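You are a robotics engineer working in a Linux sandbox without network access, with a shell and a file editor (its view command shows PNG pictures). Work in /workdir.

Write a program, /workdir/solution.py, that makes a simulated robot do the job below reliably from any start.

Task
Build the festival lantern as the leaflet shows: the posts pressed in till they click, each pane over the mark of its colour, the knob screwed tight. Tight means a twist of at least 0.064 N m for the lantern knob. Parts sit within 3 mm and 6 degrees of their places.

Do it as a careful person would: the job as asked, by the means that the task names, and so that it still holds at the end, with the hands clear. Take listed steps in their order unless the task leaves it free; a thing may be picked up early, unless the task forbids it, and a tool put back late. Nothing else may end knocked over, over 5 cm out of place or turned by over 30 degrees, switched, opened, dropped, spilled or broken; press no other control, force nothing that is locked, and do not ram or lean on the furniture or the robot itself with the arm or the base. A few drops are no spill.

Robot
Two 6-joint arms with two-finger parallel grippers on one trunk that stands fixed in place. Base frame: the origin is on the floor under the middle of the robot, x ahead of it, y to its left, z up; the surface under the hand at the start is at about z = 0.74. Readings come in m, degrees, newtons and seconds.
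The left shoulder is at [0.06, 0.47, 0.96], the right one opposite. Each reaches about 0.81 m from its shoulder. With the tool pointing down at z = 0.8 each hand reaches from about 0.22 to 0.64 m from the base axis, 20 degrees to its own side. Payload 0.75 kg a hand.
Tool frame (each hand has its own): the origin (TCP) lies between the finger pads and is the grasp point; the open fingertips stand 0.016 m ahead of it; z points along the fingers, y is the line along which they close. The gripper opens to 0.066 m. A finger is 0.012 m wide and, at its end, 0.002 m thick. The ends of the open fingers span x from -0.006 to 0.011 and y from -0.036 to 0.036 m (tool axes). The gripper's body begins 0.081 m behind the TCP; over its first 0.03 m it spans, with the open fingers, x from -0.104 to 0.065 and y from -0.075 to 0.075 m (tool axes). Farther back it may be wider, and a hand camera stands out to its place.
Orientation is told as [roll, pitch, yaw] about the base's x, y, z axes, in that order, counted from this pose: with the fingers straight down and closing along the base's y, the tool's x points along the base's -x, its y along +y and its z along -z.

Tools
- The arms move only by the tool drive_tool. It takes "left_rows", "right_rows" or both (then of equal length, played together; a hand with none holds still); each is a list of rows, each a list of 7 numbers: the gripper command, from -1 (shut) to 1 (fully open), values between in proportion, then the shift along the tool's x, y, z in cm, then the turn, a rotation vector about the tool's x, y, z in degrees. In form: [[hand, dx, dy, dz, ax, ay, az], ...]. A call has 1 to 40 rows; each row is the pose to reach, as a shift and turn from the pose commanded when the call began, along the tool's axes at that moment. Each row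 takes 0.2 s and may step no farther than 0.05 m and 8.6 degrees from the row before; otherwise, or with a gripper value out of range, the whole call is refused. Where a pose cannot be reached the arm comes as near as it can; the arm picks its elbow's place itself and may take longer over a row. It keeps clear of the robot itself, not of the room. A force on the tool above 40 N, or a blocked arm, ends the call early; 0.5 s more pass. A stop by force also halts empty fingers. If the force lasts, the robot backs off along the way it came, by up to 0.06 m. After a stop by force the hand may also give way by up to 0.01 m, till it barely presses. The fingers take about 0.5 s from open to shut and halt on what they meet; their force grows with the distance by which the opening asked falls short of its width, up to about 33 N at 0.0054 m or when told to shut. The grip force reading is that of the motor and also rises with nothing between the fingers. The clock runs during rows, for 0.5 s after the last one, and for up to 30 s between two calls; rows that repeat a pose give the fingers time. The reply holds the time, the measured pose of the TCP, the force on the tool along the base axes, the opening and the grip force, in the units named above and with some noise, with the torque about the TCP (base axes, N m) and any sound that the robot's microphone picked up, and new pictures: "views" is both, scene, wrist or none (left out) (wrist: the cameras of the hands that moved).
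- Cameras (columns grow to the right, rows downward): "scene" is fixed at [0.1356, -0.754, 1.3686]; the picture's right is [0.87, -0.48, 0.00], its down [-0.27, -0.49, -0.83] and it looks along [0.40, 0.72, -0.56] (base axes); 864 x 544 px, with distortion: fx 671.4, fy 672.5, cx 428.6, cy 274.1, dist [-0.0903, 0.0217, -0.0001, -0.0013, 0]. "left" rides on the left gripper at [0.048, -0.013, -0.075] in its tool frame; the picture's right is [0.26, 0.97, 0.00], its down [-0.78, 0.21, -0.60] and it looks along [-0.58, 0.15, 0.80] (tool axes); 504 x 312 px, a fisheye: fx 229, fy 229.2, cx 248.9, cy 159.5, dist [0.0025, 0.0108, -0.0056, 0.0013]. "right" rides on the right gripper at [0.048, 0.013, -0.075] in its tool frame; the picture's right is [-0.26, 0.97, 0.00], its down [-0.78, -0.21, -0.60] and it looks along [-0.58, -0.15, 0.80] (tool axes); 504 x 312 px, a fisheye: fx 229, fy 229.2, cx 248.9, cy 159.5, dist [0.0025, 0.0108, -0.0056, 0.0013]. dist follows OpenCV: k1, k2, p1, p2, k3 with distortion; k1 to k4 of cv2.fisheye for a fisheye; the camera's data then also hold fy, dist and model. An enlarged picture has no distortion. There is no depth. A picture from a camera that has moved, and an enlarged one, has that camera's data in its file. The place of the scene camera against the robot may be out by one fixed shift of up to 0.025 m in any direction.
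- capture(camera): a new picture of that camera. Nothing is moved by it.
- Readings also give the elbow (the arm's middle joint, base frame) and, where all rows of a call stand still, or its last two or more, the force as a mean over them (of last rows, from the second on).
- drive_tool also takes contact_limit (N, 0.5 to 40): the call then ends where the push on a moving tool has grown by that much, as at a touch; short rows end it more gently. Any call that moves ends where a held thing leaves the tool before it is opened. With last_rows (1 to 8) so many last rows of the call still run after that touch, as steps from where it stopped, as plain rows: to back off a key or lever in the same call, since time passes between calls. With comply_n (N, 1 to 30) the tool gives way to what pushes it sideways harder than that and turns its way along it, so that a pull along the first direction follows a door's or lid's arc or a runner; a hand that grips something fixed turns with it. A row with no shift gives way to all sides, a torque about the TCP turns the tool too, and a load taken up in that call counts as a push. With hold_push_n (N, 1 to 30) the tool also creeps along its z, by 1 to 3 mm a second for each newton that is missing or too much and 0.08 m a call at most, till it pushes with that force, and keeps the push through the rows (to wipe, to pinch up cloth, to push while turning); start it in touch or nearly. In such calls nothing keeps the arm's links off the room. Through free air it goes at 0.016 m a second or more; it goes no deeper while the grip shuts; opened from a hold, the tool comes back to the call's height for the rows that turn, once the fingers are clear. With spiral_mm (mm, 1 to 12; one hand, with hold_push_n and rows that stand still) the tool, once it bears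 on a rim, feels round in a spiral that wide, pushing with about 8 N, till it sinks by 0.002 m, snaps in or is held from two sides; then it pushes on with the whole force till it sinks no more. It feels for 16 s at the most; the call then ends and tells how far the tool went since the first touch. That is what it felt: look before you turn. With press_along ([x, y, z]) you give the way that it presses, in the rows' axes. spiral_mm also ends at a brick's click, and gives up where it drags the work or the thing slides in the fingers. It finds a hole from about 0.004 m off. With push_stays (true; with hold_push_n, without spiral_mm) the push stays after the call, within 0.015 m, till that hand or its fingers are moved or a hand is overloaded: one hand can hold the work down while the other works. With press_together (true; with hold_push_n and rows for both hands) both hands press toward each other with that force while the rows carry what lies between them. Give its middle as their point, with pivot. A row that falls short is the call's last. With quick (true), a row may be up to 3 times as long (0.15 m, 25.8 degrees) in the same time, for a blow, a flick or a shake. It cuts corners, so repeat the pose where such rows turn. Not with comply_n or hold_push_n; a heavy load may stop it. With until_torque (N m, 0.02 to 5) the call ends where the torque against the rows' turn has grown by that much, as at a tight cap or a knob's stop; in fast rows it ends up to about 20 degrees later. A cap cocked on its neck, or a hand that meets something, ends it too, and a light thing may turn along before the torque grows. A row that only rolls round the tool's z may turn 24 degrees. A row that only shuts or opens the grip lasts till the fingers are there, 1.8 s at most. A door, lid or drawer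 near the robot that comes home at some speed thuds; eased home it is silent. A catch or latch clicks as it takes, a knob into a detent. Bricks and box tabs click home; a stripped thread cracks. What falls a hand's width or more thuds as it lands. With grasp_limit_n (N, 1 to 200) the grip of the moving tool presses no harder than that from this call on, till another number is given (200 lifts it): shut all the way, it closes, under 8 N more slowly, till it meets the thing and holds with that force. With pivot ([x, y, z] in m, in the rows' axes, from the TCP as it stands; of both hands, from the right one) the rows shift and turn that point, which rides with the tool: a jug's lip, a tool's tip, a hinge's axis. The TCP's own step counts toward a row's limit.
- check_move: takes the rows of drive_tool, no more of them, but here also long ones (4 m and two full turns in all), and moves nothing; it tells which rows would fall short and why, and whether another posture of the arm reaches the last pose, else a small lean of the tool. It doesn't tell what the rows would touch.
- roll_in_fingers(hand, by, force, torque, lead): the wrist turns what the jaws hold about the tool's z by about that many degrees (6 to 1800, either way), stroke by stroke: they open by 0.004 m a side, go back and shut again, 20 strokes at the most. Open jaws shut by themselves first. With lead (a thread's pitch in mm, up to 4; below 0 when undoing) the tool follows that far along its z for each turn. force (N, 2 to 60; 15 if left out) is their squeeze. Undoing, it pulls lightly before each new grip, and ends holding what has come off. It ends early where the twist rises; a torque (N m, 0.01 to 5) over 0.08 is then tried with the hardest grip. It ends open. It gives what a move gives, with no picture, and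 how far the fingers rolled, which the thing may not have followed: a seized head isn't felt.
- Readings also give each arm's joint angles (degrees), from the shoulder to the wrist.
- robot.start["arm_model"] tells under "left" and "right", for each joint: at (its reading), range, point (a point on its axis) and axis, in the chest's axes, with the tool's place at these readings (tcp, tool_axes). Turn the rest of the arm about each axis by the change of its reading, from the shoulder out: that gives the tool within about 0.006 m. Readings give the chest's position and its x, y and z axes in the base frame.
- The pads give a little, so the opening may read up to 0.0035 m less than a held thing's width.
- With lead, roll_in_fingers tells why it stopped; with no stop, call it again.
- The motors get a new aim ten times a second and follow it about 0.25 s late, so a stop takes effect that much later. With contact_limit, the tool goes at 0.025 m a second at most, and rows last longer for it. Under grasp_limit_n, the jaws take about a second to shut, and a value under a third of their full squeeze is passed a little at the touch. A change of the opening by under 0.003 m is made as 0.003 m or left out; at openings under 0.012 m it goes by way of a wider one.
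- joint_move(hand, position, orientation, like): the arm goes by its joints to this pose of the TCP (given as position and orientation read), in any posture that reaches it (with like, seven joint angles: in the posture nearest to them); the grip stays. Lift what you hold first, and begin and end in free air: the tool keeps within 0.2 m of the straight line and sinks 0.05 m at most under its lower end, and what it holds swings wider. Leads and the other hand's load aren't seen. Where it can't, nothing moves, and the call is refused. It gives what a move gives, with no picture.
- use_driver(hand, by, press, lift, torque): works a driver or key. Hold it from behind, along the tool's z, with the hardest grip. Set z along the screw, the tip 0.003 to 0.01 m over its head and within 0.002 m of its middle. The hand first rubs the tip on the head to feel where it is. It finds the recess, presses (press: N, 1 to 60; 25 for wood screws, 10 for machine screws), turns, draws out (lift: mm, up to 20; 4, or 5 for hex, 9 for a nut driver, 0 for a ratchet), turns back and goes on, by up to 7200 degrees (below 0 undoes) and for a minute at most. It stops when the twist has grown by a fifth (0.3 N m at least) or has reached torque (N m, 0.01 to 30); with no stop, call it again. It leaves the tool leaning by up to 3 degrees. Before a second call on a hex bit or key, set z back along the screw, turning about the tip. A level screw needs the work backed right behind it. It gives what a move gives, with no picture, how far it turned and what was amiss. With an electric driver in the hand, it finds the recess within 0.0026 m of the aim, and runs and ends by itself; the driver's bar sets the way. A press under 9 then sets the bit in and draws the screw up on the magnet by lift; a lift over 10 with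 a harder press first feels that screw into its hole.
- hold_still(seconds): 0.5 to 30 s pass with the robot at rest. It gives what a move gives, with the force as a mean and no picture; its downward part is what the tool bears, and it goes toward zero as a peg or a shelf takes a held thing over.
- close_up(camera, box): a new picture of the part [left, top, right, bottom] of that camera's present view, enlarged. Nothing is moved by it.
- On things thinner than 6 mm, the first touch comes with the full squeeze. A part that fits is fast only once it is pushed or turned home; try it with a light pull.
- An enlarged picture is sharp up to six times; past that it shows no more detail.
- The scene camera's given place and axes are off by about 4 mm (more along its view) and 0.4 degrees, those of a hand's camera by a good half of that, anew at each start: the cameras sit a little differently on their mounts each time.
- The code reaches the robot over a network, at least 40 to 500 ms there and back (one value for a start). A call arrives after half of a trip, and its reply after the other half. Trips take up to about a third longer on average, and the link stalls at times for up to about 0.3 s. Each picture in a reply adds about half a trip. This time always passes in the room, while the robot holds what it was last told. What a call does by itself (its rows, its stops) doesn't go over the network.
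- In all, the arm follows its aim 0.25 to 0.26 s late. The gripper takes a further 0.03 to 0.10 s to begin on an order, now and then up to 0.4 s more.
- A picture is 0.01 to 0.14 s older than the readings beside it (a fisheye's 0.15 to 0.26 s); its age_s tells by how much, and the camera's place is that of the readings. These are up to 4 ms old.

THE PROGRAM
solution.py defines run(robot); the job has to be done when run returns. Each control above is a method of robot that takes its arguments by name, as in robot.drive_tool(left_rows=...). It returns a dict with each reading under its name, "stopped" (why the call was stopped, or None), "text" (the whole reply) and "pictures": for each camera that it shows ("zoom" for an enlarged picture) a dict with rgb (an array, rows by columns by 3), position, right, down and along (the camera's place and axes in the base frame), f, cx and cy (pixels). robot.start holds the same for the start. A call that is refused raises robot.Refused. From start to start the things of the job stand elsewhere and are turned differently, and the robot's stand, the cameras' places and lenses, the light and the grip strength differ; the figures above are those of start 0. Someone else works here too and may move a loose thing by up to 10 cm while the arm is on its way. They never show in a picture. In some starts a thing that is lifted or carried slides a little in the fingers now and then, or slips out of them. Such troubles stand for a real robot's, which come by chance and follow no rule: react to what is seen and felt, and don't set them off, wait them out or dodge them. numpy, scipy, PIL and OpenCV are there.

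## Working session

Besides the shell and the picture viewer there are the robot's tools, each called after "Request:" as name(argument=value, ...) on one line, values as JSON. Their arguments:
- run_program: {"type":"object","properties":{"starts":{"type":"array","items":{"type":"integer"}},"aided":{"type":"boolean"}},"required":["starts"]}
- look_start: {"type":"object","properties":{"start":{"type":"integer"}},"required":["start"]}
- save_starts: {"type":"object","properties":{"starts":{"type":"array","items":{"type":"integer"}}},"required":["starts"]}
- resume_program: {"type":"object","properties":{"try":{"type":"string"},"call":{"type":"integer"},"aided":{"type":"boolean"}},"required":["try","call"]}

Start 0 reads:
t: 0.0
left_position: [0.4039, 0.3953, 0.9877]
left_orientation: [0.1, 0.8, -0.1]
left_force: [-0.3, -0.1, 0.3]
left_ft_torque: [-0.01, -0.01, 0.0]
left_gripper_width: 0.066
left_grasp_force: 0.1
left_joint angles: [12.2, 0.7, 0.0, 103.1, 0.1, 77.1, 12.0]
left_elbow: [0.122, 0.4572, 1.259]
right_position: [0.2855, -0.0383, 1.069]
right_orientation: [-0.9, 0.5, 0.3]
right_force: [-0.2, -0.1, 0.6]
right_ft_torque: [-0.01, -0.01, 0.0]
right_gripper_width: 0.066
right_grasp_force: 0.0
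right_joint angles: [62.4, 29.9, 0.0, 44.9, 0.1, 106.2, 62.1]
right_elbow: [0.153, -0.292, 1.19]
chest position: [-0.0001, -0.0, 0.96]
chest axes: [[1.0, -0.0002, 0.0], [0.0002, 1.0, 0.0], [0.0, 0.0, 1.0]]
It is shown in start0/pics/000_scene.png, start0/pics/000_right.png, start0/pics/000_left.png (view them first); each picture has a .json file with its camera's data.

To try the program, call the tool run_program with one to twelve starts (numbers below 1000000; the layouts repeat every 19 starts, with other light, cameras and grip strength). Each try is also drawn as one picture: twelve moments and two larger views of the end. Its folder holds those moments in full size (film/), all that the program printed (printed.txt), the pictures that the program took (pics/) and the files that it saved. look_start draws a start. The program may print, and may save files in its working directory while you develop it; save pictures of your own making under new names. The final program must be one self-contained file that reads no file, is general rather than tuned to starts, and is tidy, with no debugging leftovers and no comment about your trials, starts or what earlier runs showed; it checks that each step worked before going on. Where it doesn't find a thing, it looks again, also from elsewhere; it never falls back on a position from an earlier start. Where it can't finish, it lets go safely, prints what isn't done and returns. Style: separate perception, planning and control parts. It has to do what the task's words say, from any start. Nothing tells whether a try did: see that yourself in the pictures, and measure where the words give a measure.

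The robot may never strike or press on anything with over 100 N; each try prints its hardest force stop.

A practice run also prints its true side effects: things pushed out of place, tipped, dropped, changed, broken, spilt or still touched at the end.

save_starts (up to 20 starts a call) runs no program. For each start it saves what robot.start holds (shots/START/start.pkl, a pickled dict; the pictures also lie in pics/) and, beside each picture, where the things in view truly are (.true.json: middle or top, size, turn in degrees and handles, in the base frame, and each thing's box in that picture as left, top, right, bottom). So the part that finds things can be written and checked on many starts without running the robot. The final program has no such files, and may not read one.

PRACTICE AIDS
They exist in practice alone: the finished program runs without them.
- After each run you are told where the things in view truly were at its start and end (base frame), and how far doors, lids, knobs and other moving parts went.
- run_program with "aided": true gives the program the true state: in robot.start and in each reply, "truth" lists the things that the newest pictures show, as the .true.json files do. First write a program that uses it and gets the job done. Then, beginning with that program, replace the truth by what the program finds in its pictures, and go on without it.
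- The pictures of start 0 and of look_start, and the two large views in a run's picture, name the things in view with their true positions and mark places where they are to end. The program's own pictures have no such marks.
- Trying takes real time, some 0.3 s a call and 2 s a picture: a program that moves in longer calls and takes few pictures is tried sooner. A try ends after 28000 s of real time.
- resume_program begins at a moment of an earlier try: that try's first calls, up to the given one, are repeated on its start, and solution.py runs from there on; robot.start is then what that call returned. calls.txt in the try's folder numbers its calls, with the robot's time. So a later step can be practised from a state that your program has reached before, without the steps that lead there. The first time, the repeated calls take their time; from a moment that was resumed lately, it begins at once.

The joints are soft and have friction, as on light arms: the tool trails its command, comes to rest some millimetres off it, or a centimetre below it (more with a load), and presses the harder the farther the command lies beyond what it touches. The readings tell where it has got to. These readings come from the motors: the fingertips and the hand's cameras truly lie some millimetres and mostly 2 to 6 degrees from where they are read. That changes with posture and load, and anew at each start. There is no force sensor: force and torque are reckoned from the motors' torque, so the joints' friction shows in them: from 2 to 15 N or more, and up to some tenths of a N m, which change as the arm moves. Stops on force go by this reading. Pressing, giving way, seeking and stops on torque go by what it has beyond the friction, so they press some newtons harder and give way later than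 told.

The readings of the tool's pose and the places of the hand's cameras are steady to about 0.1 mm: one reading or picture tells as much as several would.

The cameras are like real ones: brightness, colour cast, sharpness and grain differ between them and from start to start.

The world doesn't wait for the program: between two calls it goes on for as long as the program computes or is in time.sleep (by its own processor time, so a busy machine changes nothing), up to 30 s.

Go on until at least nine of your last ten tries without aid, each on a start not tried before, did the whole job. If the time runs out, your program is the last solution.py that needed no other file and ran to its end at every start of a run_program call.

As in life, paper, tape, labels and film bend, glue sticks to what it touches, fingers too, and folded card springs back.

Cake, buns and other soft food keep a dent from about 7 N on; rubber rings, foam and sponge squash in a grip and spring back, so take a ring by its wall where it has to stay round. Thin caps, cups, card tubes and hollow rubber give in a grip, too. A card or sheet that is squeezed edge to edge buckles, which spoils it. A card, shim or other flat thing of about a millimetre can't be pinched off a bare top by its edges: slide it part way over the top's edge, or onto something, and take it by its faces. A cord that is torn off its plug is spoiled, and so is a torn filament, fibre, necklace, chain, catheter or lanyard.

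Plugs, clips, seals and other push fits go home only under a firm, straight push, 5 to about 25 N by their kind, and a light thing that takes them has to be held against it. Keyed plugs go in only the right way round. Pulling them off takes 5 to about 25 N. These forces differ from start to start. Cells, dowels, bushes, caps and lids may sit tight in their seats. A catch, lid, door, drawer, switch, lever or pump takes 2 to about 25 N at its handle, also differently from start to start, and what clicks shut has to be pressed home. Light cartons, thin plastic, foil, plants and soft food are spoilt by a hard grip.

```bash
cd /workdir; ls -laR . | head -50; cat start0/pics/*.json; nproc; python3 -c "import cv2, numpy, scipy; print(cv2.__version__, numpy.__version__, scipy.__version__)"
```

```text
.:
total 16
drwxr-xr-x  4 agent agent 4096 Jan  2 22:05 .
drwxr-xr-x 22 root  root  4096 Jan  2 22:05 ..
drwxr-xr-x  2 agent agent 4096 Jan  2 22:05 pics
drwxr-xr-x  3 agent agent 4096 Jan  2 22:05 start0

./pics:
total 8
drwxr-xr-x 2 agent agent 4096 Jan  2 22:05 .
drwxr-xr-x 4 agent agent 4096 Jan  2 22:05 ..

./start0:
total 12
drwxr-xr-x 3 agent agent 4096 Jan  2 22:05 .
drwxr-xr-x 4 agent agent 4096 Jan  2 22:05 ..
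drwxr-xr-x 2 agent agent 4096 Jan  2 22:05 pics

./start0/pics:
total 1172
drwxr-xr-x 2 agent agent   4096 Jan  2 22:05 .
drwxr-xr-x 3 agent agent   4096 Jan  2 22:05 ..
-rw-r--r-- 1 agent agent    271 Jan  1  1970 000_left.json
-rw-r--r-- 1 agent agent 247689 Jan  1  1970 000_left.png
-rw-r--r-- 1 agent agent    276 Jan  1  1970 000_right.json
-rw-r--r-- 1 agent agent 275059 Jan  1  1970 000_right.png
-rw-r--r-- 1 agent agent    275 Jan  1  1970 000_scene.json
-rw-r--r-- 1 agent agent 648764 Jan  1  1970 000_scene.png
{"position": [0.3569, 0.383, 1.0644], "right": [-0.2533, 0.9674, 0.0046], "down": [0.7846, 0.2027, 0.5859], "along": [0.5659, 0.152, -0.8103], "f": 229.0, "cx": 248.9, "cy": 159.5, "fy": 229.2, "dist": [0.0025, 0.0108, -0.0056, 0.0013], "model": "fisheye", "age_s": 0.22}{"position": [0.2381, -0.0231, 1.1433], "right": [0.2512, 0.9678, -0.0179], "down": [0.7816, -0.192, 0.5934], "along": [0.5708, -0.1631, -0.8047], "f": 229.0, "cx": 248.9, "cy": 159.5, "fy": 229.2, "dist": [0.0025, 0.0108, -0.0056, 0.0013], "model": "fisheye", "age_s": 0.183}{"position": [0.1356, -0.754, 1.3686], "right": [0.8745, -0.485, 0.0], "down": [-0.2718, -0.49, -0.8282], "along": [0.4017, 0.7243, -0.5604], "f": 671.4, "cx": 428.6, "cy": 274.1, "fy": 672.5, "dist": [-0.0903, 0.0217, -0.0001, -0.0013, 0], "model": "radial", "age_s": 0.115}2
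4.12.0 2.3.5 1.16.1
```

View /workdir/start0/pics/000_scene.png

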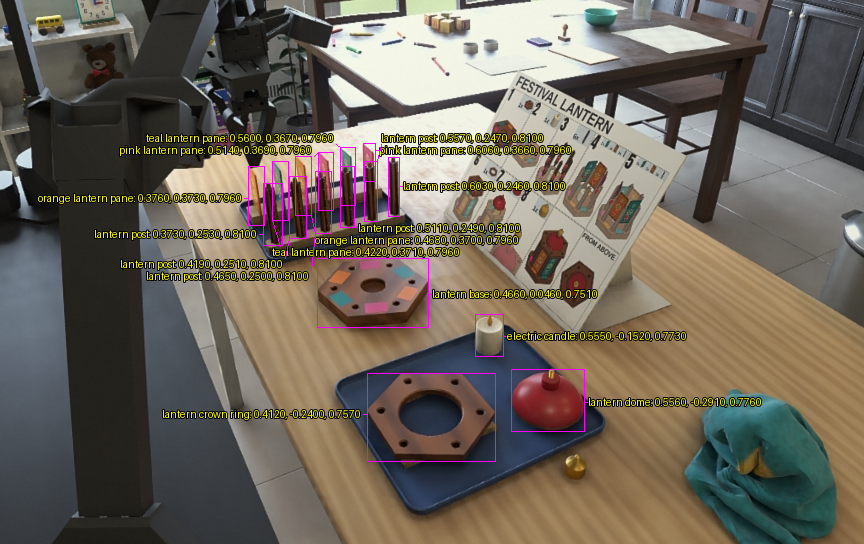

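View /workdir/start0/pics/000_right.png

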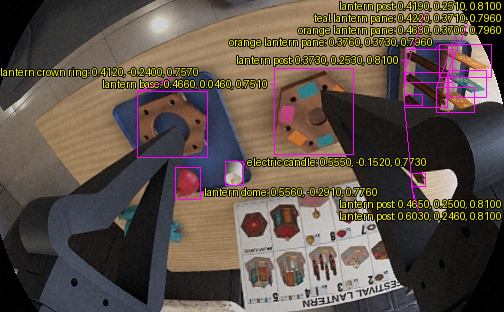

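View /workdir/start0/pics/000_left.png

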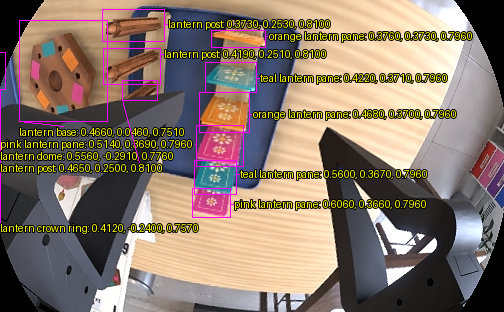

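Request:
save_starts(starts=[0,1,2,3,4,5,6,7,8,9,10,11,12,13,14,15,16,17,18])

```text
shots/0: start.pkl, pics/000_scene.true.json, pics/000_right.true.json, pics/000_left.true.json
shots/1: start.pkl, pics/000_scene.true.json, pics/000_right.true.json, pics/000_left.true.json
shots/2: start.pkl, pics/000_scene.true.json, pics/000_right.true.json, pics/000_left.true.json
shots/3: start.pkl, pics/000_scene.true.json, pics/000_right.true.json, pics/000_left.true.json
shots/4: start.pkl, pics/000_scene.true.json, pics/000_right.true.json, pics/000_left.true.json
shots/5: start.pkl, pics/000_scene.true.json, pics/000_right.true.json, pics/000_left.true.json
shots/6: start.pkl, pics/000_scene.true.json, pics/000_right.true.json, pics/000_left.true.json
shots/7: start.pkl, pics/000_scene.true.json, pics/000_right.true.json, pics/000_left.true.json
shots/8: start.pkl, pics/000_scene.true.json, pics/000_right.true.json, pics/000_left.true.json
shots/9: start.pkl, pics/000_scene.true.json, pics/000_right.true.json, pics/000_left.true.json
shots/10: start.pkl, pics/000_scene.true.json, pics/000_right.true.json, pics/000_left.true.json
shots/11: start.pkl, pics/000_scene.true.json, pics/000_right.true.json, pics/000_left.true.json
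shots/12: start.pkl, pics/000_scene.true.json, pics/000_right.true.json, pics/000_left.true.json
shots/13: start.pkl, pics/000_scene.true.json, pics/000_right.true.json, pics/000_left.true.json
shots/14: start.pkl, pics/000_scene.true.json, pics/000_right.true.json, pics/000_left.true.json
shots/15: start.pkl, pics/000_scene.true.json, pics/000_right.true.json, pics/000_left.true.json
shots/16: start.pkl, pics/000_scene.true.json, pics/000_right.true.json, pics/000_left.true.json
shots/17: start.pkl, pics/000_scene.true.json, pics/000_right.true.json, pics/000_left.true.json
shots/18: start.pkl, pics/000_scene.true.json, pics/000_right.true.json, pics/000_left.true.json
```

```bash
cd /workdir; ls -laR shots/0; cat shots/0/pics/000_scene.true.json; echo; python3 -c "
import pickle, pprint
d=pickle.load(open('shots/0/start.pkl','rb'))
for k,v in d.items():
    if k=='pictures':
        for c,p in v.items():
            print(c,{a:(b if a!='rgb' else b.shape) for a,b in p.items()})
    else:
        print(k); pprint.pprint(v,width=200)
"
```

```text
shots/0:
total 2316
drwxr-xr-x  3 agent agent    4096 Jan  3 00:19 .
drwxr-xr-x 21 agent agent    4096 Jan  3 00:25 ..
drwxr-xr-x  2 agent agent    4096 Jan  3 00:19 pics
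-rw-r--r--  1 agent agent 2358487 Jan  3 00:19 start.pkl

shots/0/pics:
total 1168
drwxr-xr-x 2 agent agent   4096 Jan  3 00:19 .
drwxr-xr-x 3 agent agent   4096 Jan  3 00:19 ..
-rw-r--r-- 1 agent agent    271 Jan  1  1970 000_left.json
-rw-r--r-- 1 agent agent 234321 Jan  1  1970 000_left.png
-rw-r--r-- 1 agent agent   2709 Jan  1  1970 000_left.true.json
-rw-r--r-- 1 agent agent    276 Jan  1  1970 000_right.json
-rw-r--r-- 1 agent agent 271687 Jan  1  1970 000_right.png
-rw-r--r-- 1 agent agent   2689 Jan  1  1970 000_right.true.json
-rw-r--r-- 1 agent agent    275 Jan  1  1970 000_scene.json
-rw-r--r-- 1 agent agent 648584 Jan  1  1970 000_scene.png
-rw-r--r-- 1 agent agent   2845 Jan  1  1970 000_scene.true.json
{"time_s": 0.0, "things": [{"name": "lantern base", "centre": [0.466, 0.046, 0.751], "size": [0.176, 0.152, 0.022], "yaw": -140.0, "tilt": 0, "foot_top_z": [0.74, 0.762], "box": [317, 258, 428, 327]}, {"name": "electric candle", "centre": [0.555, -0.152, 0.773], "size": [0.038, 0.038, 0.058], "yaw": -90.0, "tilt": 0, "foot_top_z": [0.744, 0.802], "box": [475, 314, 503, 356]}, {"name": "pink lantern pane", "centre": [0.514, 0.369, 0.796], "size": [0.051, 0.003, 0.104], "yaw": -92.0, "tilt": 0, "foot_top_z": [0.744, 0.848], "box": [318, 152, 333, 210]}, {"name": "orange lantern pane", "centre": [0.376, 0.373, 0.796], "size": [0.051, 0.003, 0.104], "yaw": -92.0, "tilt": 0, "foot_top_z": [0.744, 0.848], "box": [248, 166, 264, 225]}, {"name": "teal lantern pane", "centre": [0.56, 0.367, 0.796], "size": [0.051, 0.003, 0.104], "yaw": -92.0, "tilt": 0, "foot_top_z": [0.744, 0.848], "box": [340, 147, 355, 205]}, {"name": "pink lantern pane", "centre": [0.606, 0.366, 0.796], "size": [0.051, 0.003, 0.104], "yaw": -92.0, "tilt": 0, "foot_top_z": [0.744, 0.848], "box": [363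, 143, 375, 181]}, {"name": "orange lantern pane", "centre": [0.468, 0.37, 0.796], "size": [0.051, 0.003, 0.104], "yaw": -92.0, "tilt": 0, "foot_top_z": [0.744, 0.848], "box": [295, 156, 311, 215]}, {"name": "teal lantern pane", "centre": [0.422, 0.371, 0.796], "size": [0.051, 0.003, 0.104], "yaw": -92.0, "tilt": 0, "foot_top_z": [0.744, 0.848], "box": [272, 161, 288, 220]}, {"name": "lantern crown ring", "centre": [0.412, -0.24, 0.757], "size": [0.16, 0.139, 0.011], "yaw": -90.0, "tilt": 0, "foot_top_z": [0.752, 0.763], "box": [367, 373, 495, 461]}, {"name": "lantern dome", "centre": [0.556, -0.291, 0.776], "size": [0.092, 0.092, 0.065], "yaw": 67.0, "tilt": 0, "foot_top_z": [0.744, 0.809], "box": [511, 369, 584, 431]}, {"name": "lantern post", "centre": [0.373, 0.253, 0.81], "size": [0.017, 0.019, 0.129], "yaw": -92.0, "tilt": 0, "foot_top_z": [0.746, 0.875], "box": [263, 183, 282, 245]}, {"name": "lantern post", "centre": [0.419, 0.251, 0.81], "size": [0.017, 0.019, 0.129], "yaw": -92.0, "tilt": 0, "foot_top_z": [0.746, 0.875], "box": [289, 176, 306, 238]}, {"name": "lantern post", "centre": [0.465, 0.25, 0.81], "size": [0.017, 0.019, 0.129], "yaw": -92.0, "tilt": 0, "foot_top_z": [0.746, 0.875], "box": [315, 171, 331, 233]}, {"name": "lantern post", "centre": [0.511, 0.249, 0.81], "size": [0.017, 0.019, 0.129], "yaw": -92.0, "tilt": 0, "foot_top_z": [0.746, 0.875], "box": [340, 166, 354, 227]}, {"name": "lantern post", "centre": [0.557, 0.247, 0.81], "size": [0.017, 0.019, 0.129], "yaw": -92.0, "tilt": 0, "foot_top_z": [0.746, 0.875], "box": [364, 161, 377, 221]}, {"name": "lantern post", "centre": [0.603, 0.246, 0.81], "size": [0.017, 0.019, 0.129], "yaw": -92.0, "tilt": 0, "foot_top_z": [0.746, 0.875], "box": [388, 157, 399, 216]}]}
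stopped
None
text
('t: 0.0\n'
 'left_position: [0.4039, 0.3953, 0.9877]\n'
 'left_orientation: [0.1, 0.8, -0.1]\n'
 'left_force: [-0.3, -0.1, 0.3]\n'
 'left_ft_torque: [-0.01, -0.01, 0.0]\n'
 'left_gripper_width: 0.066\n'
 'left_grasp_force: 0.1\n'
 'left_joint angles: [12.2, 0.7, 0.0, 103.1, 0.1, 77.1, 12.0]\n'
 'left_elbow: [0.122, 0.4572, 1.259]\n'
 'right_position: [0.2855, -0.0383, 1.069]\n'
 'right_orientation: [-0.9, 0.5, 0.3]\n'
 'right_force: [-0.2, -0.1, 0.6]\n'
 'right_ft_torque: [-0.01, -0.01, 0.0]\n'
 'right_gripper_width: 0.066\n'
 'right_grasp_force: 0.0\n'
 'right_joint angles: [62.4, 29.9, 0.0, 44.9, 0.1, 106.2, 62.1]\n'
 'right_elbow: [0.153, -0.292, 1.19]\n'
 'chest position: [-0.0001, -0.0, 0.96]\n'
 'chest axes: [[1.0, -0.0002, 0.0], [0.0002, 1.0, 0.0], [0.0, 0.0, 1.0]]')
t
0.0
left_position
[0.4039, 0.3953, 0.9877]
left_orientation
[0.1, 0.8, -0.1]
left_force
[-0.3, -0.1, 0.3]
left_ft_torque
[-0.01, -0.01, 0.0]
left_gripper_width
0.066
left_grasp_force
0.1
left_joint angles
[12.2, 0.7, 0.0, 103.1, 0.1, 77.1, 12.0]
left_elbow
[0.122, 0.4572, 1.259]
right_position
[0.2855, -0.0383, 1.069]
right_orientation
[-0.9, 0.5, 0.3]
right_force
[-0.2, -0.1, 0.6]
right_ft_torque
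[-0.01, -0.01, 0.0]
right_gripper_width
0.066
right_grasp_force
0.0
right_joint angles
[62.4, 29.9, 0.0, 44.9, 0.1, 106.2, 62.1]
right_elbow
[0.153, -0.292, 1.19]
chest position
[-0.0001, -0.0, 0.96]
chest axes
[[1.0, -0.0002, 0.0], [0.0002, 1.0, 0.0], [0.0, 0.0, 1.0]]
scene {'position': array([ 0.1356, -0.754 ,  1.3686]), 'right': array([ 0.8745, -0.485 ,  0.    ]), 'down': array([-0.2718, -0.49  , -0.8282]), 'along': array([ 0.4017,  0.7243, -0.5604]), 'f': 671.4, 'cx': 428.6, 'cy': 274.1, 'fy': 672.5, 'dist': array([-0.0903,  0.0217, -0.0001, -0.0013,  0.    ]), 'model': 'radial', 'age_s': 0.115, 'rgb': (544, 864, 3)}
right {'position': array([ 0.2381, -0.0231,  1.1433]), 'right': array([ 0.2512,  0.9678, -0.0179]), 'down': array([ 0.7816, -0.192 ,  0.5934]), 'along': array([ 0.5708, -0.1631, -0.8047]), 'f': 229.0, 'cx': 248.9, 'cy': 159.5, 'fy': 229.2, 'dist': array([ 0.0025,  0.0108, -0.0056,  0.0013]), 'model': 'fisheye', 'age_s': 0.183, 'rgb': (312, 504, 3)}
left {'position': array([0.3569, 0.383 , 1.0644]), 'right': array([-0.2533,  0.9674,  0.0046]), 'down': array([0.7846, 0.2027, 0.5859]), 'along': array([ 0.5659,  0.152 , -0.8103]), 'f': 229.0, 'cx': 248.9, 'cy': 159.5, 'fy': 229.2, 'dist': array([ 0.0025,  0.0108, -0.0056,  0.0013]), 'model': 'fisheye', 'age_s': 0.22, 'rgb': (312, 504, 3)}
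arm_model
{'left': {'at': [12.16, 0.74, 0.0, 103.09, 0.11, 77.06, 12.02],
          'axis': [[0.0, 0.0, -1.0], [0.2107, 0.9776, 0.0], [0.0, 0.0, 0.0], [0.2107, 0.9776, 0.0], [-0.9492, 0.2046, 0.239], [0.2102, 0.9776, -0.0019], [0.0156, -0.0014, 0.9999]],
          'point': [[0.06, 0.47, -0.048], [0.06, 0.47, 0.0], [0.06, 0.47, 0.0], [0.122, 0.4566, 0.2992], [0.3118, 0.4157, 0.2514], [0.4068, 0.3953, 0.2275], [0.4051, 0.3954, 0.1228]],
          'range': [[-175.0, 175.0], [-104.0, 70.0], [0.0, 0.0], [2.0, 178.0], [-175.0, 175.0], [-105.0, 126.0], [-175.0, 175.0]],
          'slides': [False, False, False, False, False, False, False],
          'tcp': [0.4037, 0.3955, 0.0278],
          'tool_axes': [[-0.9999, 0.0013, 0.0148], [0.0013, 1.0, 0.0013], [-0.0148, 0.0014, -0.9999]]},
 'right': {'at': [62.41, 29.93, 0.0, 44.92, 0.08, 106.22, 62.05],
           'axis': [[0.0, 0.0, 1.0], [-0.8863, 0.4631, 0.0], [0.0, 0.0, 0.0], [-0.8863, 0.4631, 0.0], [0.447, 0.8555, 0.2614], [-0.8865, 0.4628, 0.0014], [-0.0098, -0.0159, -0.9998]],
           'point': [[0.06, -0.47, -0.0481], [0.06, -0.47, 0.0], [0.06, -0.47, 0.0], [0.1532, -0.2916, 0.2303], [0.2426, -0.1205, 0.2825], [0.2873, -0.0349, 0.3087], [0.2863, -0.0366, 0.204]],
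           'range': [[-175.0, 175.0], [-104.0, 70.0], [0.0, 0.0], [2.0, 178.0], [-175.0, 175.0], [-105.0, 126.0], [-175.0, 175.0]],
           'slides': [False, False, False, False, False, False, False],
           'tcp': [0.2855, -0.0381, 0.109],
           'tool_axes': [[-0.9999, -0.0058, 0.0091], [-0.0059, 0.9999, -0.0158], [-0.009, -0.0159, -0.9998]]}}
```

View /workdir/shots/0/pics/000_scene.png

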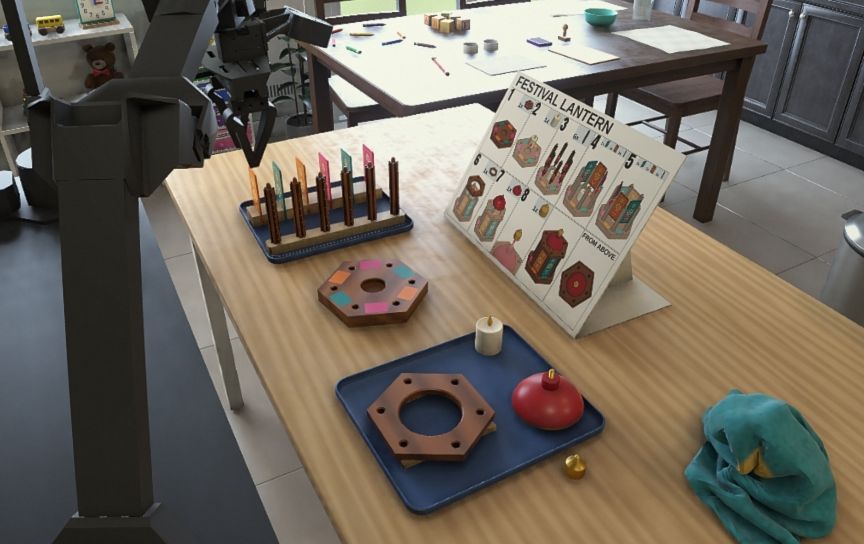

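```bash
cd /workdir; mkdir -p tmp; python3 -c "
import cv2, numpy as np
ims=[cv2.imread(f'shots/{i}/pics/000_scene.png') for i in range(19)]
for i,im in enumerate(ims):
    print(i, im.shape); cv2.putText(im,str(i),(10,40),0,1.3,(0,255,0),3)
ims.append(ims[0]*0)
for k in range(5):
    g=ims[4*k:4*k+4]
    cv2.imwrite(f'tmp/m{k}.png',np.vstack([np.hstack(g[:2]),np.hstack(g[2:])]))
"
python3 -c "
import json,pickle
for i in range(19):
    T={}
    for c in ['scene','left','right']:
        for t in json.load(open(f'/workdir/shots/{i}/pics/000_{c}.true.json'))['things']:
            T[(t['name'],tuple(t['centre']))]=t
    d=pickle.load(open(f'/workdir/shots/{i}/start.pkl','rb'))
    print('==',i,d['scene']['position'],d['left_position'],d['right_position'],d['chest position'])
    for k,t in sorted(T.items()):
        print('  ',t['name'],t['centre'],t['size'],t['yaw'],t['foot_top_z'], {a:b for a,b in t.items() if a not in ('name','centre','size','yaw','foot_top_z','box','tilt')})
" > tmp/truth.txt; head -120 tmp/truth.txt
```

```text
0 (544, 864, 3)
1 (544, 864, 3)
2 (544, 864, 3)
3 (544, 864, 3)
4 (544, 864, 3)
5 (544, 864, 3)
6 (544, 864, 3)
7 (544, 864, 3)
8 (544, 864, 3)
9 (544, 864, 3)
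10 (544, 864, 3)
11 (544, 864, 3)
12 (544, 864, 3)
13 (544, 864, 3)
14 (544, 864, 3)
15 (544, 864, 3)
16 (544, 864, 3)
17 (544, 864, 3)
18 (544, 864, 3)Traceback (most recent call last):
  File "<string>", line 9, in <module>
    print('==',i,d['scene']['position'],d['left_position'],d['right_position'],d['chest position'])
                 ~^^^^^^^^^
KeyError: 'scene'
```

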